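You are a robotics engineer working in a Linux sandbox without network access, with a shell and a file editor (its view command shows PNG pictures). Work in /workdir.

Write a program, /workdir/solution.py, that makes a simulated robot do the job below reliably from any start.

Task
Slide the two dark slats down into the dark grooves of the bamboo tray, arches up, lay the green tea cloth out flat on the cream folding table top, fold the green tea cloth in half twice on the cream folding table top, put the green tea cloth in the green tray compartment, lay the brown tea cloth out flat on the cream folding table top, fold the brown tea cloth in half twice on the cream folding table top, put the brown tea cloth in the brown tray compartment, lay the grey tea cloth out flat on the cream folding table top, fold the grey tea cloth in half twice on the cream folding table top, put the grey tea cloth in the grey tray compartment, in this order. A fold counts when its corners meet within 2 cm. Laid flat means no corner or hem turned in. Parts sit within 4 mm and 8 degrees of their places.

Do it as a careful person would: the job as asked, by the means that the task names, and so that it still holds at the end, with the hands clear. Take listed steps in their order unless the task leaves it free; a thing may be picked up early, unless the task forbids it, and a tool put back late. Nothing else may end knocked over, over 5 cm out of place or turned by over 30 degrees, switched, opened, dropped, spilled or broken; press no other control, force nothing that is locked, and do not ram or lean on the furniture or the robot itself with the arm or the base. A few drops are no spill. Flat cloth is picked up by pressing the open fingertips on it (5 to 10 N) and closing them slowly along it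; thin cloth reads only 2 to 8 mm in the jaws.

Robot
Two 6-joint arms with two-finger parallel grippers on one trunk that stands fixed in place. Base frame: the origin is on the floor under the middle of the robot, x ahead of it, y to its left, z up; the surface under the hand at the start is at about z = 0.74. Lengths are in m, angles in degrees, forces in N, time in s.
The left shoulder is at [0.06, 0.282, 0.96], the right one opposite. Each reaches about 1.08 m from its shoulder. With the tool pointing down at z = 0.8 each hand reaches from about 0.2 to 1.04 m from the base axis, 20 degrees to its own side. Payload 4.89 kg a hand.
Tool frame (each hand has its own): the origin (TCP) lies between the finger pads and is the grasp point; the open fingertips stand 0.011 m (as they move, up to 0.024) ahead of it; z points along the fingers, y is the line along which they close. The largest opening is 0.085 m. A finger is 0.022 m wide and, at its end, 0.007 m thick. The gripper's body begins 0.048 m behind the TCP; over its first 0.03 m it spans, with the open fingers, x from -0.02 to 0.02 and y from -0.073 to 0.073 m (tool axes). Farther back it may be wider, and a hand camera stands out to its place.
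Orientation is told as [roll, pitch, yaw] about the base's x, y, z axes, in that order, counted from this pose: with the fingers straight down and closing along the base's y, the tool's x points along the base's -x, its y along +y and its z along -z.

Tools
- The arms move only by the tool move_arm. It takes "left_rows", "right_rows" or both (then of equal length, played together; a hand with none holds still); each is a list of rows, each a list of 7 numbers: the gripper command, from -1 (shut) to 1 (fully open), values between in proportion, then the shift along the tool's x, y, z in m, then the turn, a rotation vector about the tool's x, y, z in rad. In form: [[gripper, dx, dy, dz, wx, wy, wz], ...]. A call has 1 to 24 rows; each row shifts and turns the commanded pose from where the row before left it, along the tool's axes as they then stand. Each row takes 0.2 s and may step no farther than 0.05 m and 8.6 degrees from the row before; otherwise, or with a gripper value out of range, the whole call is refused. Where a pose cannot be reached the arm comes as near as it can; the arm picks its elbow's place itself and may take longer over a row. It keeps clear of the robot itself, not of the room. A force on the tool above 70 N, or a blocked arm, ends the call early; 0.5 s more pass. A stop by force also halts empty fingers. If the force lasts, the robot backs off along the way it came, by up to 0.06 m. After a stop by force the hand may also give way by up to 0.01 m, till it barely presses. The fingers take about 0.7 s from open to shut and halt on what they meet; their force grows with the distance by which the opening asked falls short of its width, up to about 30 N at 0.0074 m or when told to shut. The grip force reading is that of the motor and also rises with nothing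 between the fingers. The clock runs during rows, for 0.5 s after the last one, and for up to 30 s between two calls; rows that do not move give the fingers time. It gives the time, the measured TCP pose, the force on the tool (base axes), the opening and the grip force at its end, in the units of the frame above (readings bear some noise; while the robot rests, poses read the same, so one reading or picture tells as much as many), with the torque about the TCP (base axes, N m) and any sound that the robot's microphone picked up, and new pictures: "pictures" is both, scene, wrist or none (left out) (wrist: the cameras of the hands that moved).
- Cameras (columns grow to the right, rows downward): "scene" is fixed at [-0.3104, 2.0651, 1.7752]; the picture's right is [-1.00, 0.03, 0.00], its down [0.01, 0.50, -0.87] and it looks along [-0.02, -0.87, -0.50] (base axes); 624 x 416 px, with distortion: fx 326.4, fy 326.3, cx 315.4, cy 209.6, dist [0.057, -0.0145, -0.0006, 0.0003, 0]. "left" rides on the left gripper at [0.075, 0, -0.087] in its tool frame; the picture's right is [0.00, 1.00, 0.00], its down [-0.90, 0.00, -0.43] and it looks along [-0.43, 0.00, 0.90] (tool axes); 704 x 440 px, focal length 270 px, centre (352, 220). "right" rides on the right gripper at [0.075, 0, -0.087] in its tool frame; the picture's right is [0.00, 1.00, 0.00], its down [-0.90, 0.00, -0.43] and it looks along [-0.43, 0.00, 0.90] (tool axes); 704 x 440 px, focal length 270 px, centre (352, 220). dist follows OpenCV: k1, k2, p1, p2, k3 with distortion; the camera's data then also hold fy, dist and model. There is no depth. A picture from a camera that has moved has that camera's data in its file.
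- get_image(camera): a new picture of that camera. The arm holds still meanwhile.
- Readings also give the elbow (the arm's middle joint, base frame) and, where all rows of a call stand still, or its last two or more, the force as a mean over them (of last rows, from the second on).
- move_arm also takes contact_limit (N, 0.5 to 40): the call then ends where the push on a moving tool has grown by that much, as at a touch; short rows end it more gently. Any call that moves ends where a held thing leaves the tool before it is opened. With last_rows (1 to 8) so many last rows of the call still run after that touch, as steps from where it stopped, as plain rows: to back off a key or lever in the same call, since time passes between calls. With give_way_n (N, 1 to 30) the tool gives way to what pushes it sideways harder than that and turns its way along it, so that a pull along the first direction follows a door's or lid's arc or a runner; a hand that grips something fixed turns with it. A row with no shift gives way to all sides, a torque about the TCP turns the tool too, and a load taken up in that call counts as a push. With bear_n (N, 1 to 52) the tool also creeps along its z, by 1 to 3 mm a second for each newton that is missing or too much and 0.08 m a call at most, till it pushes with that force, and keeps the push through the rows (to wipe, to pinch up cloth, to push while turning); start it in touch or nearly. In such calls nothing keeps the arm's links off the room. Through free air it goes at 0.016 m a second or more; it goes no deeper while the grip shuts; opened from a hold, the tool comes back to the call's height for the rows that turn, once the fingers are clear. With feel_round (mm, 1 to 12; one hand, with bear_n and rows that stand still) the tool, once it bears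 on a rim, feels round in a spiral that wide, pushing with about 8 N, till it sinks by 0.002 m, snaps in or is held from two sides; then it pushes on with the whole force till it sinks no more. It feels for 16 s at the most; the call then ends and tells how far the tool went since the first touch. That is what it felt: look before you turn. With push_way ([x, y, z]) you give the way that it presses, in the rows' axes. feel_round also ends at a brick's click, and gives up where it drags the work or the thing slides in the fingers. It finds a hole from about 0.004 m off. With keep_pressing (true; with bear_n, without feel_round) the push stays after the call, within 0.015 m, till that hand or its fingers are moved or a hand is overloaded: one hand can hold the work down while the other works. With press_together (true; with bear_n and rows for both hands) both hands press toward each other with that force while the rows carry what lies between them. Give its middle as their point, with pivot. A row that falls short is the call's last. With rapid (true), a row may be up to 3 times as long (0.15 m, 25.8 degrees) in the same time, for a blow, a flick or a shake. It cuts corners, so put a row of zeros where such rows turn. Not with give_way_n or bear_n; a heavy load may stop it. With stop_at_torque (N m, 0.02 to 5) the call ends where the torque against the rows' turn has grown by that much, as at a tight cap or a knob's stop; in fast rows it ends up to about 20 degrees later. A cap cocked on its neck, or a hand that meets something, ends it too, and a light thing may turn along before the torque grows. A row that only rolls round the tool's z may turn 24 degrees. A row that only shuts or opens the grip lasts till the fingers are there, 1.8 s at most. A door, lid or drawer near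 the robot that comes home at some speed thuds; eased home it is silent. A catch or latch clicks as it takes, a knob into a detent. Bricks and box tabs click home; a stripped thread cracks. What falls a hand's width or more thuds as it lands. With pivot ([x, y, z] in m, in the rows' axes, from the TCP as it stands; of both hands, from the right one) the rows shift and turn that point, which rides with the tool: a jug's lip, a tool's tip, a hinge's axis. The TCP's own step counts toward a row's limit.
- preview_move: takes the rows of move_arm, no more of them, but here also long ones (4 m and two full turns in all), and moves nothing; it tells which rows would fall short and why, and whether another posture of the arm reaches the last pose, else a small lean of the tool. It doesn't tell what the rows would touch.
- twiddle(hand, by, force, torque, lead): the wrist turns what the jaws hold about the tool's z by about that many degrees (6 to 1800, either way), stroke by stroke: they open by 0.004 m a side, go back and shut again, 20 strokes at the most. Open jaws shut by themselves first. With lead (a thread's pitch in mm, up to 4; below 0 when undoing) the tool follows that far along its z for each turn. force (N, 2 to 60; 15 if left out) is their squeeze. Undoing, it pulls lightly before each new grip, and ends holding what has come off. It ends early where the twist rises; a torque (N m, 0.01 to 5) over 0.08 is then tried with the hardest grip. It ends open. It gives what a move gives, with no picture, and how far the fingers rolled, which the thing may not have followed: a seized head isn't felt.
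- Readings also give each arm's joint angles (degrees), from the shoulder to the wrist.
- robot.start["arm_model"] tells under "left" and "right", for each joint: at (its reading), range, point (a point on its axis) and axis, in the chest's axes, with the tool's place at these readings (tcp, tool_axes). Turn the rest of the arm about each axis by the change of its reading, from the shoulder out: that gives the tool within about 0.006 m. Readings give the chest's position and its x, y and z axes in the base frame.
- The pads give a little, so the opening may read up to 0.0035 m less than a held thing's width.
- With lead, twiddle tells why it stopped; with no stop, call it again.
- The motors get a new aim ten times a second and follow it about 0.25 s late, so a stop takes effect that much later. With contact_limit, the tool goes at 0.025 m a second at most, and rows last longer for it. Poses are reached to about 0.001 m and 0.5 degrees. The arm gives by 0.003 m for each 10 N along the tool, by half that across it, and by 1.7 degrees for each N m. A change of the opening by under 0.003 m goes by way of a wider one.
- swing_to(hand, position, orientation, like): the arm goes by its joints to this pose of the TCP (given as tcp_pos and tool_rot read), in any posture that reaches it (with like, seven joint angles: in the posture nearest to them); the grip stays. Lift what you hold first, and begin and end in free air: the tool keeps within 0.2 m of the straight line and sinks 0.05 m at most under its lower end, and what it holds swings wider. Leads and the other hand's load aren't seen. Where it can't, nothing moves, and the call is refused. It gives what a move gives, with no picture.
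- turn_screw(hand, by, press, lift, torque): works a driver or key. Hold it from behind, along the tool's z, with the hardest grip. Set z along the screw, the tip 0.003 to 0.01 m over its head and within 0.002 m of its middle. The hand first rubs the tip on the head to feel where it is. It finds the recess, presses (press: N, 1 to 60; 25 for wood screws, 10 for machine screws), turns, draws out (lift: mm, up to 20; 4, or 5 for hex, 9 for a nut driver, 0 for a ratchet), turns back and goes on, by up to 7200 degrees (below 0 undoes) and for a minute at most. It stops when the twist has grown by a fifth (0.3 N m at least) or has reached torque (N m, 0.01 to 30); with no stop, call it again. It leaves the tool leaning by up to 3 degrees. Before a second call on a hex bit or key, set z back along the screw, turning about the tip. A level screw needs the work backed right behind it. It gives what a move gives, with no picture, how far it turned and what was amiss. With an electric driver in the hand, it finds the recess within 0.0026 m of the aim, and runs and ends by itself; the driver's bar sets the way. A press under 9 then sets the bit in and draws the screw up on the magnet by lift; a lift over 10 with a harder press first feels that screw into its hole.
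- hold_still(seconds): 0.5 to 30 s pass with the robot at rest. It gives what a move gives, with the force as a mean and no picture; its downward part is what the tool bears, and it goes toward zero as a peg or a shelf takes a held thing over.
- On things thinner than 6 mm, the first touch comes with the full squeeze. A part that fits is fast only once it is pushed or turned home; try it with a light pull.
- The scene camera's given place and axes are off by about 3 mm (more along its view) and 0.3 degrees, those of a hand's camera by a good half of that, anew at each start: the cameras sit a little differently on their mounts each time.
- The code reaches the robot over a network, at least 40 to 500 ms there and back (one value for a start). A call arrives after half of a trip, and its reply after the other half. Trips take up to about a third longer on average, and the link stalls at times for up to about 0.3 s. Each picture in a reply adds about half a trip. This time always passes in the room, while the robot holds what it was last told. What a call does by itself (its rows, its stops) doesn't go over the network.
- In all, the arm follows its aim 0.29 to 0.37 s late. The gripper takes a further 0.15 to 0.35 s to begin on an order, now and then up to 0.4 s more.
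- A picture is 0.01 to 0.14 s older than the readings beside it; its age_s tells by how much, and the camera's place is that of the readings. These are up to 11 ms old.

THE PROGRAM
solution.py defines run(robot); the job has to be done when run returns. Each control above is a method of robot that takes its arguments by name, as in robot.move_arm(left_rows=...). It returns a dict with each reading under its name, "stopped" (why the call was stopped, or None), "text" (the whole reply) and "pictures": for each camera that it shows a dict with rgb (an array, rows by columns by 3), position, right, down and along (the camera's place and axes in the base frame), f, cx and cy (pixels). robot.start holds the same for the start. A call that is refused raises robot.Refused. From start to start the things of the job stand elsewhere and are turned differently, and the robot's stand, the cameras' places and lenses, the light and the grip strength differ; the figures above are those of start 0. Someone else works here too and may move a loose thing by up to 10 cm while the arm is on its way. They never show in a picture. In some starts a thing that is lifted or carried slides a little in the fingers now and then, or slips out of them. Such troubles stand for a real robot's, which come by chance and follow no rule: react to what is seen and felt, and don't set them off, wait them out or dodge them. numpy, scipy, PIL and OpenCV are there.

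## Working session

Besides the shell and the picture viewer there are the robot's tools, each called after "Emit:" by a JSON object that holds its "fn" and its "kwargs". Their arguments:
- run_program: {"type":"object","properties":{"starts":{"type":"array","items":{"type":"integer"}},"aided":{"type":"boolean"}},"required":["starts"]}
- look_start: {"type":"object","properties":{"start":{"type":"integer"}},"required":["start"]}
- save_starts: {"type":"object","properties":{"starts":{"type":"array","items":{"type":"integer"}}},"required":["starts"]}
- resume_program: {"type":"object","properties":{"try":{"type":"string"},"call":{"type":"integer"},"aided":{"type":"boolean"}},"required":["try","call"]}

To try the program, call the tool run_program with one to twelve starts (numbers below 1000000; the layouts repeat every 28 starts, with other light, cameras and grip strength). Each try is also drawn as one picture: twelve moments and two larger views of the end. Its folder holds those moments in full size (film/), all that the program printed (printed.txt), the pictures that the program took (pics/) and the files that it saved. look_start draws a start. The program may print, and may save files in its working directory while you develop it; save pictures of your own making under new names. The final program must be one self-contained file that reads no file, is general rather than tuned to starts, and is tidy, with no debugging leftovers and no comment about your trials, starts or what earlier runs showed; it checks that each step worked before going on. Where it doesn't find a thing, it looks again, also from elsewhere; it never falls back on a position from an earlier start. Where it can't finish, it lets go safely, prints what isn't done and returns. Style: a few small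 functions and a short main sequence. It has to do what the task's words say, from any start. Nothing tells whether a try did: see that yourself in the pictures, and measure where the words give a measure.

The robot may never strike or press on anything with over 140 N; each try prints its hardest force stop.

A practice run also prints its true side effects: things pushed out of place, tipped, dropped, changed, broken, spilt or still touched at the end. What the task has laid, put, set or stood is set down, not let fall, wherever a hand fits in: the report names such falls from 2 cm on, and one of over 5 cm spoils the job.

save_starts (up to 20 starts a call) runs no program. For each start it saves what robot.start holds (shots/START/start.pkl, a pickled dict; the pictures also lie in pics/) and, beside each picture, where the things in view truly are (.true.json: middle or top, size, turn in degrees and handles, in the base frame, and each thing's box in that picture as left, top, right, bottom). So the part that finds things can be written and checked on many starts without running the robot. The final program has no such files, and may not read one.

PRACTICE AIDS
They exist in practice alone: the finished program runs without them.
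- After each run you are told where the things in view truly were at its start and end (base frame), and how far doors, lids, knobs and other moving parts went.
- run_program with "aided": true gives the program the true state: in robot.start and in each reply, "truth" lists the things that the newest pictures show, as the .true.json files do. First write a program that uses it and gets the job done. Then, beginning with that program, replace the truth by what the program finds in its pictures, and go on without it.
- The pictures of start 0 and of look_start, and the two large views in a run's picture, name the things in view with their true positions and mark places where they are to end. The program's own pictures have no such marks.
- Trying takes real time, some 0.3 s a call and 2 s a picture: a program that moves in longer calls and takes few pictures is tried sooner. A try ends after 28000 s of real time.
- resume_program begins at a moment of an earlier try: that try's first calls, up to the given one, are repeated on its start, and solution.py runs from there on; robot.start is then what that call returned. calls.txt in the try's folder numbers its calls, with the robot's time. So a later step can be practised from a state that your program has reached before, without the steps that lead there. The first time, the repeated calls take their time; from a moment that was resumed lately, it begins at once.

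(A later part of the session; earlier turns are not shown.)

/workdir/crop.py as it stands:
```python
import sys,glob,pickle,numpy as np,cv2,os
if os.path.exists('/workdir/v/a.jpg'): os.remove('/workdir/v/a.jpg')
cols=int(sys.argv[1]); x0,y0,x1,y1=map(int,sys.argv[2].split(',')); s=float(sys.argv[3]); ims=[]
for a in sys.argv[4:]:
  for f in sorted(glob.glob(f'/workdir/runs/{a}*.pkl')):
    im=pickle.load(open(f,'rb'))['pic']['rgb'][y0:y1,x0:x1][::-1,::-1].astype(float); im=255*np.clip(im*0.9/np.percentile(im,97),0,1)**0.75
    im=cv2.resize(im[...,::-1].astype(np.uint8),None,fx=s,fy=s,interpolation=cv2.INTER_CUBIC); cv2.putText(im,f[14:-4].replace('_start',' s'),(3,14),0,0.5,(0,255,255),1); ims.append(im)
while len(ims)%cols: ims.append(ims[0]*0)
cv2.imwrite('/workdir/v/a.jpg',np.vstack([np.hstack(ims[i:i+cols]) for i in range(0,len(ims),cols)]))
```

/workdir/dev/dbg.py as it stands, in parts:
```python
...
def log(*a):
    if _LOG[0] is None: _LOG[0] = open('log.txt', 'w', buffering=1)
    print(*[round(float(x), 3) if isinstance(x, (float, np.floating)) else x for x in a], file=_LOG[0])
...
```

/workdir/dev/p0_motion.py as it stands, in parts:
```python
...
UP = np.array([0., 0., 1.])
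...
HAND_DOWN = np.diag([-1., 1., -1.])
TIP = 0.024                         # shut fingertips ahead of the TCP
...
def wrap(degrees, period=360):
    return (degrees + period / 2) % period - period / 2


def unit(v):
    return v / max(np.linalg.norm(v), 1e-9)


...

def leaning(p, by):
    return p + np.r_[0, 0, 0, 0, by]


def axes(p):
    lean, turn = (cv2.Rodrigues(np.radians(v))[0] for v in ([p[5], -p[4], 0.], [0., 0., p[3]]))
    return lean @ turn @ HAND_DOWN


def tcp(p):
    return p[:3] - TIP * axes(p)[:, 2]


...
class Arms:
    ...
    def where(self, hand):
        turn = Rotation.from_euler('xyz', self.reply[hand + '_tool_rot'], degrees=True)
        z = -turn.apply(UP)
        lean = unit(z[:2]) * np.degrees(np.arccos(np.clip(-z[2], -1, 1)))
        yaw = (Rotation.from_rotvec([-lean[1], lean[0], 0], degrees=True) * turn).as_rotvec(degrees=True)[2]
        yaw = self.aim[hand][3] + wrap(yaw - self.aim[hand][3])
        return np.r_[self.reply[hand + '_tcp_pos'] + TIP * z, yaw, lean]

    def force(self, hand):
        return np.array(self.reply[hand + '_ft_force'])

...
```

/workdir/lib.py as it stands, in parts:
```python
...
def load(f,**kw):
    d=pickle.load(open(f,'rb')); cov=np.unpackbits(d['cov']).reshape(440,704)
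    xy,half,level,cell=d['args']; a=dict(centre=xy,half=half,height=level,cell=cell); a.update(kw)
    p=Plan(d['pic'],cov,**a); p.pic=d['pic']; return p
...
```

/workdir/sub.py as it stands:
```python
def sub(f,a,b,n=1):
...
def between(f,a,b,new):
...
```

```bash
cd /workdir; cat > tr.py <<'E'
import re,glob,sys
for run in sys.argv[1:]:
  for d in sorted(glob.glob(f'runs/{run}_start*')):
    L=open(d+'/log.txt').read().split('\n')
    for i,l in enumerate(L):
        if 'intray' in l:
            j=i
            while not L[j].startswith('FOLDED'): j-=1
            ws=[]; seen=False
            for m in L[j:i]:
                if m.startswith('pinch'): seen=True; ws.append('P'+re.search(r': ([\d.]+)',m)[1])
                elif seen:
                    q=re.search(r' R .*?h([\d.]+) y(-?\d+) l(\d+).*? w([\d.]+)',m)
                    if q and float(q[4])<12: ws.append(f'{q[4]}@{q[1]}')
            var=([x for x in L[:i] if x.startswith('VARIANT')] or ['V -'])[-1].split()[1]
            print(run,d[-3:],'v'+var,l.split()[0][:4],l.split()[3],l.split()[4],' '.join(ws))
E
python3 tr.py 019 020 021
```

```text
019 213 v- k028 0.92 0 P3.1 3.1@0.174 3.1@0.151 3.1@0.019
019 213 v- k040 0.873 0 P3.0 3.0@0.176 3.0@0.152 3.0@0.017
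019 213 v- k059 0.796 0 P3.0 3.0@0.173 3.0@0.150 3.0@0.015
019 214 v- k032 0.851 0 P7.4 7.4@0.175 6.9@0.150 7.4@0.015
019 214 v- k049 0.878 0 P2.6 2.6@0.175 2.6@0.151 2.6@0.017
019 215 v- k028 0.896 0 P2.9 2.9@0.174 2.9@0.151 2.9@0.018
019 215 v- k041 0.83 0 P3.3 3.3@0.174 3.3@0.150 3.3@0.015
019 216 v- k029 0.891 0 P3.7 3.7@0.173 3.7@0.151 3.7@0.016
019 216 v- k049 0.821 0 P3.7 3.7@0.173 3.7@0.149 3.7@0.016
019 217 v- k033 0.354 3294 P8.2 8.2@0.174 8.2@0.149 8.2@0.014
019 218 v- k050 0.918 0 P3.2 3.2@0.173 3.2@0.151 3.2@0.016
019 219 v- k059 0.895 0 P4.1 4.1@0.173 4.1@0.152 4.1@0.017
019 220 v- k032 0.86 0 P3.3 3.3@0.175 3.3@0.150 3.3@0.018
019 220 v- k043 0.858 0 P3.1 3.1@0.174 3.1@0.148 3.1@0.017
019 221 v- k047 0.882 0 P3.5 3.5@0.175 3.5@0.151 3.5@0.016
019 223 v- k037 0.887 0 P3.6 3.6@0.172 3.6@0.150 3.6@0.017
019 223 v- k050 0.841 0 P3.2 3.2@0.175 3.2@0.147 3.2@0.017
019 224 v- k033 0.882 0 P7.6 7.6@0.173 7.6@0.147 7.6@0.015
020 225 v0 k054 0.841 0 P2.9 2.9@0.174 2.9@0.151 2.9@0.016
020 227 v2 k035 0.516 0 P7.6 7.6@0.173 7.6@0.152 7.6@0.020
020 229 v1 k020 0.828 0 P2.4 2.4@0.009 5.2@0.002 3.3@0.024 P3.3 3.3@0.174 3.3@0.149 3.3@0.016
020 230 v2 k033 0.814 0 P3.2 3.2@0.174 3.2@0.150 3.7@0.016
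020 230 v0 k046 0.878 0 P2.9 2.9@0.179 2.9@0.149 2.9@0.018
020 232 v1 k018 0.591 127 P2.8 2.8@0.174 2.8@0.149 2.8@0.016
020 232 v1 k039 0.868 0 P4.2 4.2@0.176 4.2@0.151 4.2@0.016
020 233 v2 k019 0.861 0 P3.8 3.8@0.173 3.8@0.149 3.8@0.016
020 233 v0 k052 0.844 0 P3.6 3.6@0.174 3.6@0.150 3.6@0.017
020 234 v0 k016 0.84 0 P7.5 7.5@0.174 7.5@0.151 7.5@0.015
020 234 v1 k033 0.859 0 P2.9 2.9@0.176 2.9@0.153 2.9@0.018
020 235 v1 k022 0.479 2557 P8.2 8.2@0.172 8.2@0.151 8.2@0.016
020 236 v2 k019 0.831 0 P3.6 3.6@0.174 3.6@0.149 3.6@0.016
020 236 v0 k038 0.868 0 P8.5 8.5@0.175 8.5@0.150 8.5@0.014
021 238 v1 k026 0.482 1446 P4.5 4.5@0.174 4.5@0.150 4.5@0.018
021 238 v2 k048 0.743 1571 P7.8 7.8@0.175 7.4@0.149 7.4@0.016
021 239 v2 k024 0.268 3817 P9.3 9.3@0.174 9.3@0.150 9.3@0.017
021 239 v0 k041 0.293 3165 P8.5 8.5@0.173 8.1@0.151 8.1@0.017
021 240 v0 k034 0.774 0 P2.5 2.5@0.176 2.5@0.152 2.5@0.018
021 240 v1 k056 0.843 0 P3.2 3.2@0.175 3.2@0.149 3.2@0.017
021 241 v1 k028 0.863 0 P6.1 6.1@0.173 3.0@0.151 3.0@0.018
021 241 v2 k047 0.844 0 P10.4 10.4@0.174 3.6@0.150 3.6@0.019
021 241 v0 k067 0.904 0 P3.8 3.8@0.173 3.8@0.149 3.8@0.018
021 243 v0 k021 0.835 0 P3.2 3.2@0.171 2.8@0.149 2.8@0.018
021 243 v1 k043 0.86 0 P8.1 8.1@0.175 7.6@0.149 7.1@0.014
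021 243 v2 k064 0.827 0 P3.3 3.3@0.174 3.3@0.151 3.3@0.018
021 244 v1 k027 0.852 0 P3.1 3.1@0.175 3.1@0.152 3.1@0.018
021 244 v2 k045 0.611 0 P6.8 6.8@0.176 6.5@0.149 6.5@0.016
021 244 v0 k071 0.476 1807 P1.8 1.8@0.010 2.6@0.003 2.6@0.025 P2.6 2.6@0.175 2.6@0.149 2.6@0.014
021 245 v2 k027 0.429 565 P8.4 8.4@0.174 3.2@0.150 3.2@0.019
021 245 v0 k043 0.501 2293 P6.2 6.2@0.174 2.4@0.150 2.4@0.016
021 246 v0 k022 0.694 0 P2.5 2.5@0.175 2.5@0.149 2.5@0.015
021 246 v1 k046 0.91 0 P3.5 3.5@0.175 3.5@0.148 3.5@0.016
021 247 v1 k030 0.718 1100 P5.0 4.4@0.178 4.4@0.150 4.7@0.017
021 247 v2 k048 0.847 0 P3.1 3.1@0.175 3.1@0.150 3.1@0.016
021 248 v2 k023 0.893 0 P7.8 7.8@0.174 7.4@0.150 3.6@0.017
021 248 v0 k037 0.895 3297 P3.8 3.8@0.173 3.5@0.152 3.5@0.018
021 248 v1 k060 0.701 0 P4.0 4.0@0.174 3.7@0.151 3.7@0.018
```

```bash
cd /workdir; for s in 225 226; do echo "=== $s"; sed '/SLATFAIL/q' runs/020_start$s/log.txt | grep -v '^  #' | cut -c1-170 | head -70; done
```

```text
=== 225
Tue Dec 22 02:46:01 2026
k002_right tray 2 [ 576.549 -170.82 ] 45.747
k004_right slat [(array([ 15.139, 294.494]), 45, array([165.821,   8.691]))]
skew 4898 0.685
DROPPED
k006_right tray 2 [ 576.503 -170.705] 45.707
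k008_right slat [(array([ -0.015, 284.794]), 45, array([169.713,  24.674]))]
k009_right tray 2 [ 576.634 -170.713] 45.736
k011_right slat [(array([  0.076, 284.964]), 45, array([169.709,  24.351]))]
k012_right tray 2 [ 576.474 -170.739] 45.71
k014_right slat [(array([ -0.01 , 284.993]), 45, array([169.701,  24.158]))]
k015_right tray 2 [ 576.785 -170.589] 45.759
k017_right slat [(array([  0.034, 285.239]), 45, array([169.707,  24.127]))]
k018_right tray 2 [ 576.521 -170.841] 45.725
k020_right slat [(array([  0.369, 285.163]), 45, array([169.701,  23.941]))]
k021_right tray 2 [ 576.494 -170.903] 45.7
k023_right slat [(array([  0.161, 285.669]), 45, array([170.06 ,  23.521]))]
k024_right tray 2 [ 576.729 -170.721] 45.697
k026_right slat [(array([ -0.082, 285.943]), 45, array([170.059,  22.886]))]
k027_right tray 2 [ 576.191 -170.911] 45.733
k029_right slat [(array([  0.621, 285.785]), 45, array([169.667,  22.433]))]
k030_right tray 2 [ 576.388 -170.777] 45.698
k032_right slat [(array([  0.281, 286.317]), 45, array([169.825,  22.2  ]))]
k033_right tray 2 [ 576.696 -170.716] 45.693
k035_right slat [(array([ -0.175, 286.503]), 45, array([170.036,  21.492]))]
k036_right tray 2 [ 576.71  -170.933] 45.719
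k038_right slat [(array([  0.514, 289.378]), 45, array([170.411,  15.672]))]
pushed 0.023 [-1.  -0.6  5.4] [-0.001 -0.085]
SLATFAIL
=== 226
Tue Dec 22 02:44:09 2026
k002_right tray 2 [ 609.168 -206.216] 45.068
k004_right slat [(array([ 15.134, 293.419]), 45, array([165.112,   7.777]))]
skew 4635 0.448
DROPPED
k006_right tray 2 [ 609.301 -206.039] 45.04
k008_right slat [(array([ -0.519, 270.89 ]), 45, array([155.217,  35.828]))]
k009_right tray 2 [ 626.656 -222.018] 45.066
k010_right tray 2 [ 627.019 -222.089] 45.094
k012_right slat [(array([ -1.102, 294.293]), 45, array([155.168,  35.779]))]
k013_right tray 2 [ 626.834 -222.227] 45.063
k015_right slat [(array([ 14.488, 356.734]), 45, array([165.106,   6.986]))]
pushed 0.029 [-1.6 -0.8  7.1] [ 0.078 -0.007]
k016_right tray 2 [ 626.941 -222.365] 45.099
SEATED 122.8
k017_right tray 2 [ 626.391 -222.608] 45.134
k019_right slat [(array([ -1.827, 288.877]), 44, array([154.71 ,  36.508]))]
k020_right tray 2 [ 626.851 -222.546] 45.192
k022_right slat [(array([ -1.948, 290.305]), 45, array([154.303,  36.307]))]
k023_right tray 2 [ 626.574 -222.743] 45.238
k025_right slat [(array([ -1.225, 289.953]), 45, array([154.501,  36.421]))]
k026_right tray 2 [ 626.668 -222.823] 45.121
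k028_right slat [(array([ -0.952, 289.191]), 46, array([154.21 ,  36.536]))]
k029_right tray 2 [ 627.22  -223.227] 45.171
k031_right slat [(array([ -0.958, 296.1  ]), 45, array([155.248,  35.401]))]
k032_right tray 2 [ 627.024 -222.882] 45.11
k034_right slat [(array([ -2.884, 273.313]), 43, array([150.551,  38.874]))]
k035_right tray 2 [ 634.789 -230.114] 45.189
k036_right tray 2 [ 634.76  -230.445] 45.202
k038_right slat [(array([ -2.573, 277.437]), 45, array([149.897,  38.063]))]
k039_right tray 2 [ 641.053 -236.138] 45.032
k040_right tray 2 [ 641.283 -236.105] 45.074
k042_right slat [(array([ -2.522, 287.552]), 45, array([150.26 ,  37.826]))]
k043_right tray 2 [ 641.812 -236.642] 45.041
k045_right slat [(array([ -2.371, 283.794]), 45, array([150.591,  37.911]))]
k046_right tray 2 [ 643.711 -238.643] 45.116
k048_right slat [(array([ -1.429, 272.638]), 45, array([150.261,  38.547]))]
k049_right tray 2 [ 652.957 -248.183] 44.96
k050_right tray 2 [ 653.037 -248.305] 44.979
k052_right slat [(array([ -1.53 , 271.745]), 45, array([150.149,  38.19 ]))]
k053_right tray 2 [ 659.908 -254.345] 44.991
k054_right tray 2 [ 659.902 -254.539] 44.978
k056_right slat [(array([ -1.057, 270.537]), 45, array([149.909,  37.131]))]
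SLATFAIL
```

```bash
cd /workdir; rm -f v/a.jpg; python3 zoom.py v/a.jpg 4 0.12 400 020_start225/k004 020_start225/k008 020_start225/k035 020_start225/k038 020_start226/k008 020_start226/k012 020_start226/k019 020_start226/k056; sed '/SLATFAIL/q' runs/020_start225/log.txt | sed -n '/k008_right slat/,/k009/p' | cut -c1-150;  sed '/SLATFAIL/q' runs/020_start226/log.txt | sed -n '/k019_right slat/,/k020/p' | cut -c1-150; python3 - <<E
import pickle,glob
for n in ('020_start225/k008','020_start226/k019'):
  d=pickle.load(open(glob.glob(f'/workdir/runs/{n}*.pkl')[0],'rb'))
  for t in d['truth']: 
    if 'cloth' not in t['name']: print({k:v for k,v in t.items() if k!='box'})
E
```

```text
k008_right slat [(array([ -0.015, 284.794]), 45, array([169.713,  24.674]))]
  #30 t46 n3 3.1/2s R 0.372 0.027 h0.111 y45 l0 w17.9
  #31 t48 n3 1.6/2s R 0.372 0.028 h0.064 y45 l0 w17.9
  #32 t49 n2 1.3/2s R 0.372 0.028 h0.063 y45 l0 w17.9
  #33 t51 n8 1.9/3s R 0.374 0.028 h0.048 y45 l0 e[ 1  0 21] w17.9 STOP row 5 (right hand): the force on the tool changed by as much as was asked; the 
  #34 t52 n1 1.5/1s R 0.373 0.028 h0.048 y45 l0 w27.7
  #35 t54 n2 1.4/1s R 0.374 0.027 h0.110 y45 l0 w27.7
  #36 t56 n8 2.5/2s R 0.674 -0.189 h0.138 y46 l10 w85.1
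k009_right tray 2 [ 576.634 -170.713] 45.736
k019_right slat [(array([ -1.827, 288.877]), 44, array([154.71 ,  36.508]))]
  #85 t132 n3 2.1/2s R 0.420 -0.020 h0.110 y44 l0 w51.9
  #86 t134 n2 1.3/1s R 0.418 -0.018 h0.045 y44 l0 w51.9
  #87 t137 n14 3.4/4s R 0.420 -0.017 h0.001 y44 l0 e[-1  4 11] w51.9 STOP row 14 (right hand): the force on the tool changed by as much as was asked; 
  #88 t138 n1 1.1/2s R 0.419 -0.016 h0.002 y44 l0 w51.9
  #89 t140 n1 1.6/2s R 0.420 -0.017 h0.003 y44 l0 w34.4 F[ 1.1 -0.4  2.5]
  #90 t141 n3 1.4/2s R 0.419 -0.017 h0.108 y44 l0 w34.1
  #91 t143 n3 1.5/2s R 0.419 -0.020 h0.108 y44 l0 w0.0
  #92 t144 n2 1.2/2s R 0.420 -0.021 h0.053 y44 l0 w0.0
  #93 t147 n14 3.2/4s R 0.421 -0.022 h0.016 y44 l0 e[ 1 -2 16] w0.0 STOP row 12 (right hand): the force on the tool changed by as much as was asked; t
  #94 t150 n9 2.6/5s R 0.428 -0.031 h0.012 y44 l0 e[-1  0 -4] w0.0
  #95 t151 n1 1.4/2s R 0.429 -0.030 h0.013 y44 l0 w17.8 F[ 0.6 -1.1  4.6]
  #96 t153 n3 1.5/2s R 0.429 -0.031 h0.112 y44 l0 w17.8
  #97 t155 n5 2.5/2s R 0.606 -0.130 h0.136 y45 l10 e[ 0 -4 -1] w85.3
k020_right tray 2 [ 626.851 -222.546] 45.192
{'name': 'bamboo tray', 'centre': [0.577, -0.172, 0.756], 'size': [0.182, 0.502, 0.032], 'yaw': -134.0, 'tilt': 0, 'foot_top_z': [0.74, 0.772]}
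{'name': 'dark slat', 'centre': [0.336, 0.093, 0.761], 'size': [0.168, 0.005, 0.042], 'yaw': -137.0, 'tilt': 0, 'foot_top_z': [0.74, 0.782]}
{'name': 'dark slat', 'centre': [0.372, 0.028, 0.771], 'size': [0.168, 0.005, 0.042], 'yaw': -135.0, 'tilt': 28, 'foot_top_z': [0.751, 0.791]}
{'name': 'cream folding table top', 'top': [0.922, 0.223, 0.74], 'size': [1.259, 0.69], 'yaw': -135.0}
{'name': 'green tray compartment', 'top': [0.458, -0.057, 0.747], 'size': [0.16, 0.16], 'yaw': -134.0}
{'name': 'brown tray compartment', 'top': [0.577, -0.172, 0.747], 'size': [0.16, 0.16], 'yaw': -134.0}
{'name': 'grey tray compartment', 'top': [0.695, -0.287, 0.747], 'size': [0.16, 0.16], 'yaw': -134.0}
{'name': 'narrow basket', 'centre': [0.763, 0.013, 0.757], 'size': [0.155, 0.52, 0.035], 'yaw': -126.0, 'tilt': 0, 'foot_top_z': [0.74, 0.775]}
{'name': 'bamboo tray', 'centre': [0.626, -0.225, 0.756], 'size': [0.182, 0.502, 0.032], 'yaw': -135.0, 'tilt': 0, 'foot_top_z': [0.74, 0.772]}
{'name': 'dark slat', 'centre': [0.685, -0.282, 0.768], 'size': [0.168, 0.005, 0.042], 'yaw': -135.0, 'tilt': 0, 'foot_top_z': [0.747, 0.789]}
{'name': 'dark slat', 'centre': [0.419, -0.022, 0.751], 'size': [0.168, 0.005, 0.042], 'yaw': -136.0, 'tilt': 65, 'foot_top_z': [0.74, 0.763]}
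{'name': 'cream folding table top', 'top': [0.957, 0.188, 0.74], 'size': [1.259, 0.69], 'yaw': -135.0}
{'name': 'green tray compartment', 'top': [0.508, -0.109, 0.747], 'size': [0.16, 0.16], 'yaw': -135.0}
{'name': 'brown tray compartment', 'top': [0.626, -0.225, 0.747], 'size': [0.16, 0.16], 'yaw': -135.0}
{'name': 'grey tray compartment', 'top': [0.743, -0.341, 0.747], 'size': [0.16, 0.16], 'yaw': -135.0}
{'name': 'narrow basket', 'centre': [0.781, -0.068, 0.757], 'size': [0.155, 0.52, 0.035], 'yaw': -127.0, 'tilt': 0, 'foot_top_z': [0.74, 0.775]}
```

View /workdir/v/a.jpg

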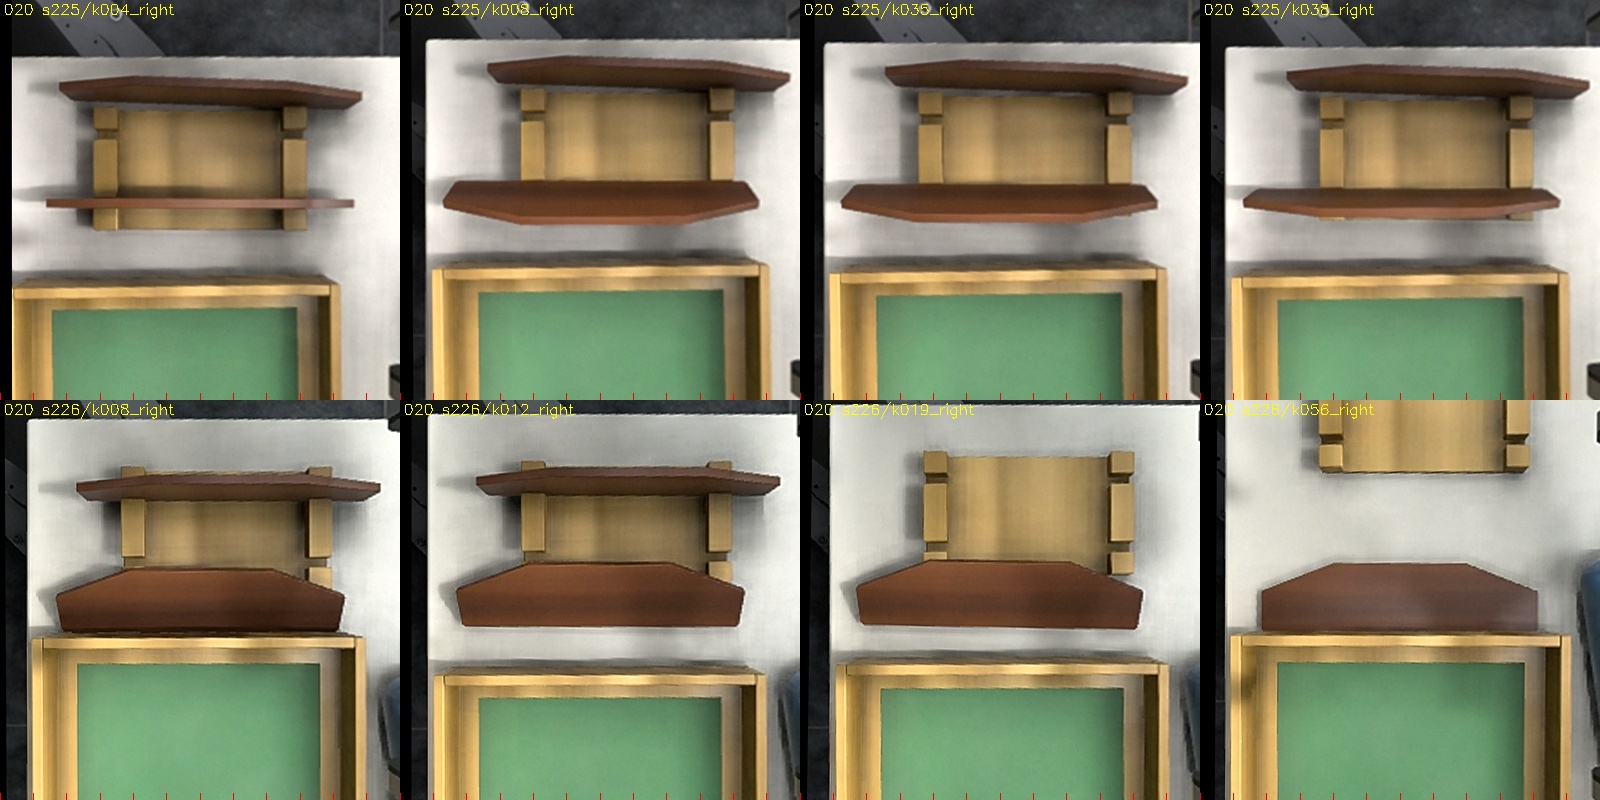

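```bash
cd /workdir; python3 - <<E
import pickle,glob,numpy as np
for run in ('019','020','021','018'):
  for d in sorted(glob.glob(f'/workdir/runs/{run}_start*')):
    first={}; moved=[]
    fs=sorted(glob.glob(d+'/k*.pkl'))[:6]
    for f in fs:
        T=pickle.load(open(f,'rb')).get('truth') or []
        sl=[t['centre'] for t in T if t['name']=='dark slat']; tr=[t['centre'] for t in T if t['name']=='bamboo tray']
        if tr and len(sl)==2:
            ax=np.array([[1,1],[-1,1]])/2**.5
            moved.append(str(np.round([ax@(np.array(s)-tr[0])[:2]*1000 for s in sl]).astype(int).tolist()))
    print(d[-12:],list(dict.fromkeys(moved))[:2])
E
```

```text
019_start213 []
019_start214 []
019_start215 []
019_start216 []
019_start217 []
019_start218 []
019_start219 []
019_start220 []
019_start221 []
019_start222 []
019_start223 []
019_start224 []
020_start225 ['[[17, 358], [11, 296]]', '[[17, 358], [-4, 286]]']
020_start226 ['[[15, 333], [16, 293]]', '[[16, 334], [1, 271]]']
020_start227 ['[[17, 272], [13, 319]]', '[[0, 273], [13, 319]]']
020_start228 ['[[8, 342], [8, 303]]', '[[8, 342], [8, 273]]']
020_start229 ['[[19, 360], [11, 296]]']
020_start230 ['[[-7, 356], [9, 292]]']
020_start231 ['[[7, 311], [18, 271]]']
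020_start232 ['[[4, 330], [4, 290]]']
020_start233 ['[[-1, 368], [-3, 276]]']
020_start234 ['[[11, 314], [11, 274]]']
020_start235 ['[[1, 345], [1, 305]]']
020_start236 ['[[0, 328], [1, 288]]']
021_start237 ['[[13, 332], [13, 292]]']
021_start238 ['[[0, 328], [1, 288]]']
021_start239 ['[[0, 328], [0, 288]]']
021_start240 ['[[-2, 360], [0, 288]]']
021_start241 ['[[25, 371], [6, 303]]']
021_start242 ['[[0, 328], [1, 288]]']
021_start243 ['[[-2, 351], [5, 288]]']
021_start244 ['[[11, 316], [10, 276]]']
021_start245 ['[[5, 349], [-5, 276]]']
021_start246 ['[[8, 310], [8, 270]]']
021_start247 ['[[6, 351], [6, 312]]']
021_start248 ['[[21, 374], [5, 310]]']
018_start201 []
018_start202 []
018_start203 []
018_start204 []
018_start205 []
018_start206 []
018_start207 []
018_start208 []
018_start209 []
018_start210 []
018_start211 []
018_start212 []
```

```bash
cd /workdir; grep -n -v '^  #' runs/021_start242/log.txt | cut -c1-130 | sed -n '1,60p'
```

```text
1:Tue Dec 22 03:51:56 2026
5:k003_left basket [-0.179  0.051] 48.329 [0.155 0.519]
7:k004_left basket [-0.179  0.051] 48.366 [0.155 0.519]
16:k005_left basket [-0.265  0.065] 45.939 [0.155 0.519]
17:VARIANT 2 0
20:k006_left basket [-0.265  0.065] 45.939 [0.155 0.519]
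22:k007_right fetch green 1.0 [0.069 0.098]
27:pinch {'right': 1.5}
36:k008_left basket [0.122 0.066] 45.0 [0.155 0.519]
41:k009_left area 0.516
42:flat? [0.248 0.068 0.274 0.079] [ 96. 135.  83. 122.] [0.168 0.301] 11.143
43:worth 0.975
44:pair [(1.0, 108), (0.6, 90)] -1.0
49:pinch {'right': 3.2, 'left': 3.1}
50:sense -1.0 [-89, -89]
53:span 0.155
59:k010_left area 0.818
60:flat? [0.167 0.245 0.22  0.216] [ 76.  79. 115. 148.] [0.247 0.24 ] 57.704
61:worth 2.212
62:pair [(0.79, 108), (1.0, 76)] -1.0
67:pinch {'right': 3.2, 'left': 1.3}
68:sense -1.0 [-88, -88]
78:k011_left area 0.51
80:k012_left area 0.228
81:flat? [0.163 0.107 0.103 0.125] [ 77. 113. 117.  67.] [0.123 0.166] 45.458
82:worth 0
83:single right 0.566
89:pinch {'right': 0.0}
94:pinch {'right': 0.0}
99:pinch {'right': 0.3}
102:k013_left area 0.484
104:k014_left area 0.33
105:flat? [0.19  0.139 0.119 0.127] [104. 129. 108.  91.] [0.148 0.198] 46.005
106:worth 0
107:single right 0.669
113:pinch {'right': 0.0}
118:pinch {'right': 0.1}
123:pinch {'right': 0.0}
126:k015_left area 0.484
128:k016_left area 0.192
129:flat? [0.173 0.066 0.118 0.103] [ 95. 119. 100.  55.] [0.092 0.176] 45.498
130:worth 0
131:single right 0.016
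137:pinch {'right': 0.0}
142:pinch {'right': 0.4}
147:pinch {'right': 0.0}
150:k017_left area 0.38
152:k018_left area 0.101
153:flat? [0.071 0.097 0.063 0.14 ] [81. 98. 23. 78.] [0.14  0.074] 45.49
154:worth 0
155:single right 0.192
161:pinch {'right': 0.0}
166:pinch {'right': 0.1}
171:pinch {'right': 0.2}
174:k019_left area 0.475
176:k020_left area 0.474
177:flat? [0.178 0.142 0.181 0.207] [ 95. 146.  21. 131.] [0.231 0.196] 58.671
178:worth 0
179:single right 0.001
185:pinch {'right': 0.1}
```

```bash
cd /workdir; sed -n '62,80p' runs/021_start242/log.txt | cut -c1-190; python3 crop.py 3 0,0,704,440 0.8 021_start242/k010 021_start242/k011 021_start242/k012 021_start242/k013 021_start242/k016 021_start242/k018
```

```text
pair [(0.79, 108), (1.0, 76)] -1.0
  #54 t115 n13 5.2/5s R 0.819 0.131 h0.071 y52 l7 e[3 0 1] w35.1 L 0.684 0.239 h0.070 y52 l0 w35.3
  #55 t116 n3 1.4/3s R 0.814 0.131 h0.005 y52 l6 w35.1 L 0.685 0.237 h0.004 y52 l0 w35.3
  #56 t120 n14 3.7/23s R 0.808 0.137 h0.003 y52 l6 w3.2 F[ 0.4 -1.4  4.7] L 0.693 0.232 h0.002 y52 l0 w1.7 F[-1.1  0.4  7.2]
  #57 t121 n2 1.3/10s R 0.806 0.138 h0.023 y52 l6 e[-2  1 -5] w3.2 L 0.694 0.231 h0.022 y52 l0 e[ 1  0 -5] w1.3
pinch {'right': 3.2, 'left': 1.3}
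sense -1.0 [-88, -88]
  #58 t125 n17 4.3/44s L 0.625 0.267 h0.257 y-42 l0 w0.0 R 0.525 0.160 h0.259 y-43 l0 e[ 1 -2  3] w3.2 ROOM -0.002
  #59 t128 n24 2.3/28s L 0.642 0.283 h0.257 y-42 l0 e[-69 -69   1] w0.0 R 0.526 0.161 h0.259 y-43 l0 e[ 2 -1  3] w3.8 F[ 1.5  1.5 -0.9] STOP row 7 (right hand): the force on the tool changed
  #60 t129 n8 1.7/21s L 0.672 0.335 h0.241 y-88 l0 e[-29 -53  21] w0.0 STOP row 5 (right hand): the held thing left the tool; the commanded pose is now the measured 
  #61 t131 n5 1.9/16s L 0.705 0.392 h0.218 y-134 l0 e[ 4  4 -2] w0.0
  #62 t135 n12 4.1/27s R 0.814 -0.072 h0.383 y-43 l7 w0.0
  #63 t141 n21 6.0/36s R 0.636 0.225 h0.007 y-43 l0 w0.0
  #64 t143 n4 1.7/9s R 0.637 0.225 h0.009 y-43 l0 w34.8
  #65 t144 n3 1.4/11s L 0.704 0.391 h0.218 y-134 l0 w0.0 R 0.636 0.225 h0.110 y-43 l0 e[-3  0  0] w34.8
  #66 t147 n8 2.5/16s L 0.681 0.081 h0.340 y-134 l9 e[-2 -3  2] w85.4 R 0.526 -0.139 h0.129 y45 l0 e[-3  4 -1] w34.8
k011_left area 0.51
  #68 t150 n5 2.7/13s L 0.546 0.100 h0.396 y-134 l10 w85.4 R 0.530 -0.146 h0.130 y46 l0 w34.8
k012_left area 0.228
```

View /workdir/v/a.jpg

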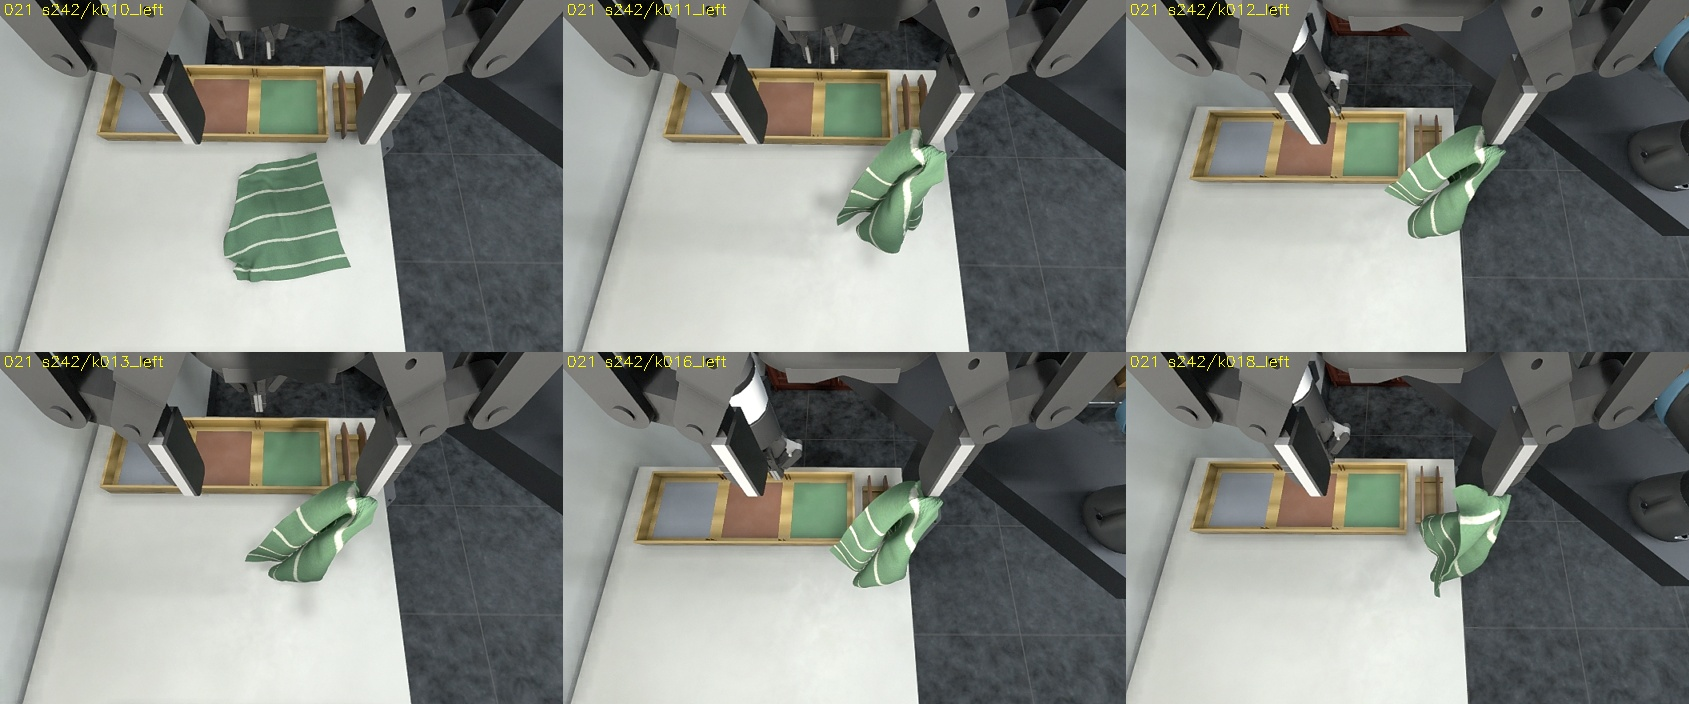

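```bash
cd /workdir; grep -v '^  #' runs/021_start237/log.txt | grep -v '^pinch\|^sense\|^worth' | cut -c1-110 | sed -n '5,50p'; rm -f v/a.jpg; python3 zoom.py v/a.jpg 4 0.17 440 021_start237/k007 021_start237/k009 021_start237/k010 021_start237/k011 021_start237/k012 021_start237/k015 021_start237/k020 021_start237/k030
```

```text
VARIANT 0 0
k006_left basket [-0.265  0.068] 44.626 [0.154 0.52 ]
k007_right fetch green 0.99 [0.069 0.095]
k008_left basket [0.119 0.067] 43.901 [0.154 0.516]
k009_left area 0.691
flat? [0.25  0.128 0.161 0.242] [ 99.  84. 124.  83.] [0.228 0.255] 61.894
pair [(1.0, 81), (0.9, 98)] 1.0
span 0.191
k010_left area 0.764
flat? [0.226 0.227 0.149 0.194] [140.  91. 153.  91.] [0.245 0.237] 63.925
pair [(1.0, 91), (0.64, 115)] -1.0
span 0.156
k011_left area 0.905
flat? [0.226 0.223 0.24  0.188] [141.  72. 124. 102.] [0.247 0.245] 36.757
pull
k012_left area 0.922
flat? [0.234 0.215 0.209 0.221] [131.  70. 130. 100.] [0.248 0.248] 35.838
pair [(0.52, 122), (1.0, 70)] -1.0
span 0.143
k013_left area 0.925
flat? [0.199 0.221 0.228 0.225] [102. 144.  86. 161.] [0.246 0.248] 49.246
pull
k014_left area 0.935
k015_left area 0.937
flat? [0.223 0.219 0.231 0.207] [102. 154.  82. 167.] [0.246 0.249] 49.283
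pair [(0.48, 128), (1.0, 81)] -1.0
span 0.144
k016_left area 0.81
flat? [0.234 0.2   0.228 0.186] [104. 122.  74.  86.] [0.214 0.246] 47.003
pair [(1.0, 74), (0.38, 122)] -1.0
span 0.143
k017_left area 0.949
flat? [0.235 0.231 0.228 0.224] [ 84.  99. 115.  78.] [0.249 0.247] 47.564
pull
k018_left area 0.957
flat? [0.239 0.236 0.231 0.217] [ 85.  97. 140.  75.] [0.249 0.248] 48.122
pair [(1.0, 84), (1.0, 97)] 1.0
span 0.155
k019_left area 0.94
flat? [0.229 0.22  0.23  0.216] [139. 101. 142.  73.] [0.25  0.248] 42.91
pull
k020_left area 0.957
flat? [0.241 0.221 0.231 0.226] [107. 101. 114.  75.] [0.25  0.252] 42.745
pair [(1.0, 75), (0.82, 107)] 1.0
span 0.17
k021_left area 0.938
```

View /workdir/v/a.jpg

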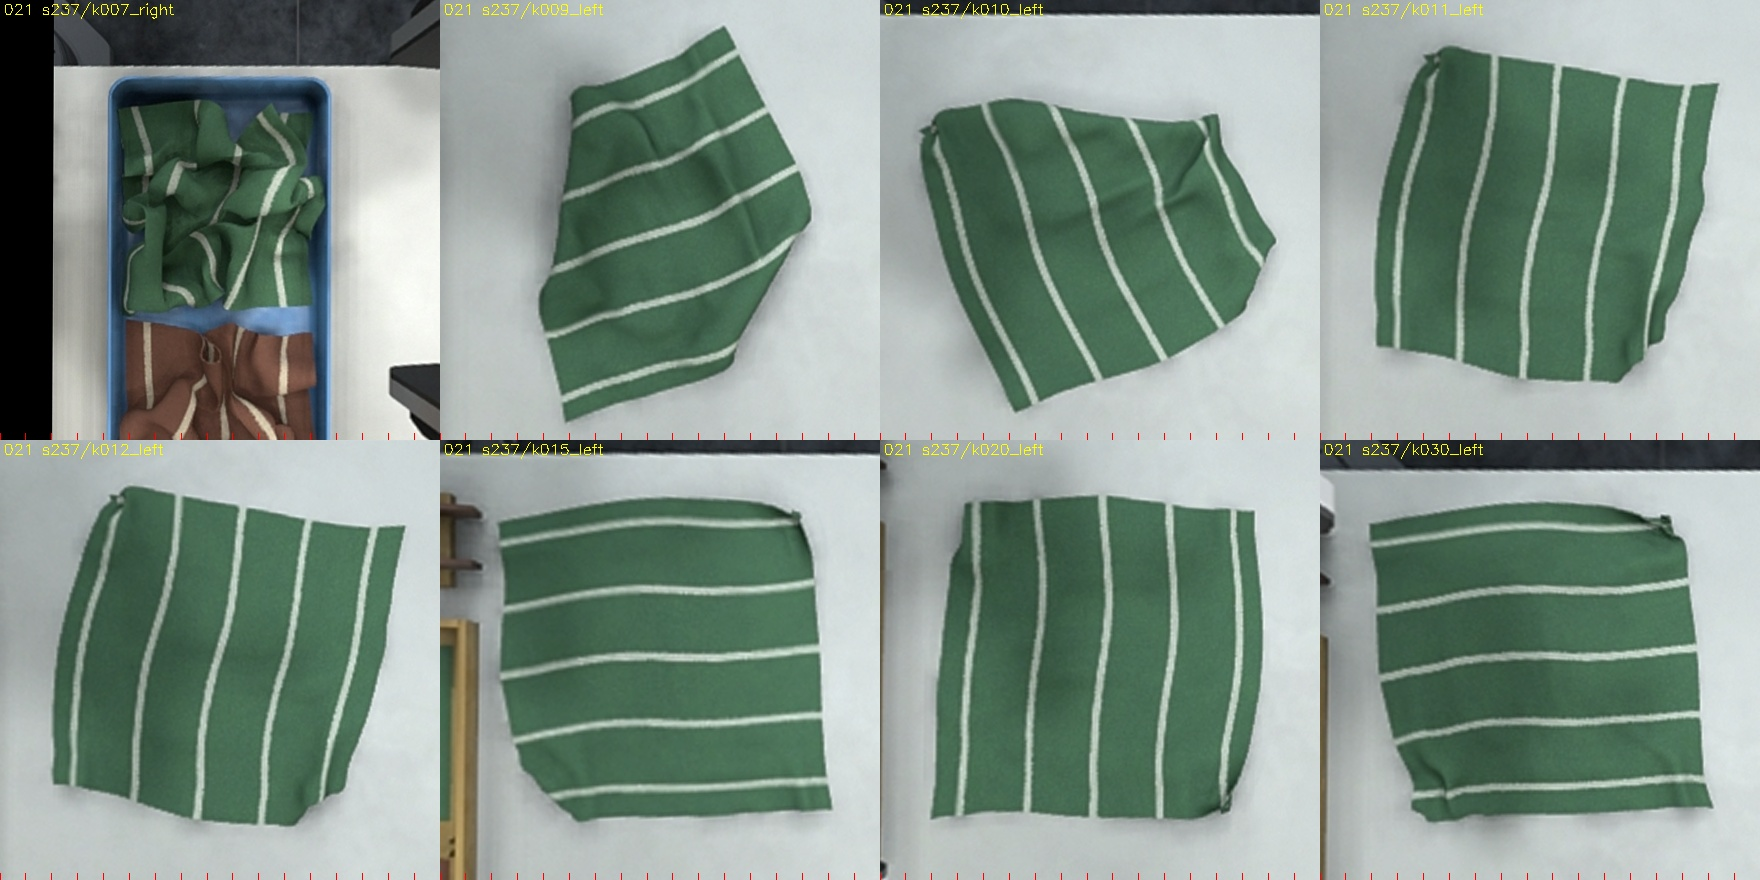

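```bash
cd /workdir; python3 - <<'E'
import re,glob
for run in ('019','020'):
  for d in sorted(glob.glob(f'runs/{run}_start*')):
    L=open(d+'/log.txt').read().split('\n')
    for i,l in enumerate(L):
        if l.startswith('room'):
            out=[]
            for m in L[i:i+40]:
                if m.startswith('pinch'): out.append(re.sub(r"[a-z{}': ]",'',m))
                q=re.match(r'(k\d+)_left area',m)
                if q: k=q[1]
                if m.startswith('rect?'): out.append(k+' '+m[6:17]+' '+m.split()[-1]); break
            print(run,d[-3:],*out)
E
cat lib.py
```

```text
019 213 3.8,4.7 k026 [129. 133.] 0.918
019 213 2.2,2.8 k038 [141. 136.] 0.898
019 213 4.9,1.9 k053 [130. 146.] 0.864
019 214 2.6,2.4 k030 [140. 127.] 0.912
019 214 3.9,2.9 k047 [128. 147.] 0.877
019 215 2.4,3.7 k026 [139. 127.] 0.922
019 215 3.6,4.0 k039 [124. 136.] 0.904
019 216 3.6,3.5 k027 [125. 138.] 0.892
019 216 2.8,2.9 k047 [130. 141.] 0.887
019 217 3.3,2.9 k031 [127. 147.] 0.845
019 217 2.0,2.0 k046 [156. 176.] 0.682
019 218 4.5,3.0 k048 [137. 143.] 0.883
019 219 3.5,2.1 k057 [123. 137.] 0.881
019 220 4.5,2.2 k030 [126. 144.] 0.852
019 220 4.4,1.9 k041 [134. 136.] 0.875
019 221 2.4,2.0 k031 [174. 185.] 0.658
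019 221 2.7,5.2 k045 [140. 143.] 0.875
019 223 3.9,3.3 k035 [126. 143.] 0.874
019 223 3.2,2.0 k048 [126. 135.] 0.884
019 224 3.7,2.5 k031 [125. 134.] 0.892
019 224 2.5,3.7 k042 [148. 159.] 0.802
020 225 3.5,2.3 k051 [130. 134.] 0.914
020 225 2.8,3.5 k064 [159. 132.] 0.873
020 227 3.7,2.1 k032 [130. 128.] 0.912
020 227 2.2,5.7 k057 [156. 128.] 0.834
020 228 4.0,3.9 k051 [151. 141.] 0.763
020 229 5.2,3.5 k015 [136. 132.] 0.909
020 229 9.3,3.0 k030 [159. 130.] 0.833
020 230 7.7,3.7 k017 [165. 135.] 0.764
020 230 2.8,5.3 k030 [134. 131.] 0.922
020 230 3.8,2.9 k043 [134. 137.] 0.836
020 231 2.0,1.6 k020 [183. 150.] 0.7
020 231 2.9,2.2 k033 [136. 225.] 0.706
020 232 3.2,2.7 k015 [133. 140.] 0.907
020 232 4.5,1.9 k036 [130. 133.] 0.868
020 233 4.4,3.4 k016 [122. 134.] 0.918
020 233 2.8,2.7 k030 [163. 138.] 0.815
020 233 3.2,4.4 k049 [132. 129.] 0.926
020 234 3.4,3.1 k013 [139. 141.] 0.891
020 234 7.6,2.7 k030 [149. 142.] 0.833
020 235 3.6,2.6 k019 [134. 133.] 0.847
020 235 3.7,2.9 k037 [142. 120.] 0.917
020 236 4.3,4.4 k016 [130. 129.] 0.919
020 236 4.4,3.3 k035 [133. 142.] 0.867
import glob,pickle,time,sys,os,json
src=''.join(open(f).read() for f in sorted(glob.glob('/workdir/dev/p[0-9]*.py')))
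src='\n'.join(l for l in src.split('\n') if '#dbg' not in l)
exec(compile(src,'src','exec'))
np.set_printoptions(precision=3, suppress=True, linewidth=200)
def load(f,**kw):
    d=pickle.load(open(f,'rb')); cov=np.unpackbits(d['cov']).reshape(440,704)
    xy,half,level,cell=d['args']; a=dict(centre=xy,half=half,height=level,cell=cell); a.update(kw)
    p=Plan(d['pic'],cov,**a); p.pic=d['pic']; return p
class Scene: pass
if os.path.exists('/workdir/v/a.jpg'): os.remove('/workdir/v/a.jpg')
def montage(ims,cols,size=None):
    ims=[cv2.resize(np.float32(i),size) if size else i for i in ims]
    while len(ims)%cols: ims.append(ims[0]*0)
    cv2.imwrite('/workdir/v/a.jpg',np.clip(np.vstack([np.hstack(ims[k:k+cols]) for k in range(0,len(ims),cols)])[...,::-1],0,255).astype(np.uint8))
```

```bash
cd /workdir; cp -r dev dev_bak11; cat sub.py; python3 - <<'E'
from sub import *
# pose helpers
sub('p0_motion.py','''def leaning(p, by):
    return p + np.r_[0, 0, 0, 0, by]


''','')
sub('p0_motion.py','''def tcp(p):
''','''def as_pose(place, turn, yaw):
    """The pose for a rotation of the hand from pointing straight down, with its yaw counted nearest to the given one."""
    z = -turn.apply(UP)
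    lean = unit(z[:2]) * np.degrees(np.arccos(np.clip(-z[2], -1, 1)))
    about_z = (Rotation.from_rotvec([-lean[1], lean[0], 0], degrees=True) * turn).as_rotvec(degrees=True)[2]
    return np.r_[place, yaw + wrap(about_z - yaw), lean]


def leaning(p, by):
    """The pose swung about its fingertips, so that the fingers lean by that much more."""
    turn = Rotation.from_rotvec([by[1], -by[0], 0], degrees=True) * Rotation.from_matrix(axes(p) @ HAND_DOWN)
    return as_pose(p[:3], turn, p[3])


def tcp(p):
''')
between('p0_motion.py',"        z = -turn.apply(UP)\n        lean = unit(z[:2])","    def force(self","""        return as_pose(self.reply[hand + '_tcp_pos'] - TIP * turn.apply(UP), turn, self.aim[hand][3])

""")
E
sed -n '/def where/,/def force/p' dev/p0_motion.py; grep -n "leaning(" dev/p*.py
```

```text
def sub(f,a,b,n=1):
    f='/workdir/dev/'+f.split('/')[-1]; s=open(f).read(); assert s.count(a)>=1,(f,a); open(f,'w').write(s.replace(a,b) if n==0 else s.replace(a,b,n))
def between(f,a,b,new):
    f='/workdir/dev/'+f.split('/')[-1]; s=open(f).read(); i=s.index(a); j=s.index(b,i) if b else len(s); open(f,'w').write(s[:i]+new+s[j:])
    def where(self, hand):
        turn = Rotation.from_euler('xyz', self.reply[hand + '_tool_rot'], degrees=True)
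        return as_pose(self.reply[hand + '_tcp_pos'] - TIP * turn.apply(UP), turn, self.aim[hand][3])

    def force(self, hand):
dev/p0_motion.py:70:def leaning(p, by):
dev/p5_fold.py:22:    return {hand: [leaning(shifted(carried(p, old, new), forward * new.axes[0], height), lean * new.axes[0])
```

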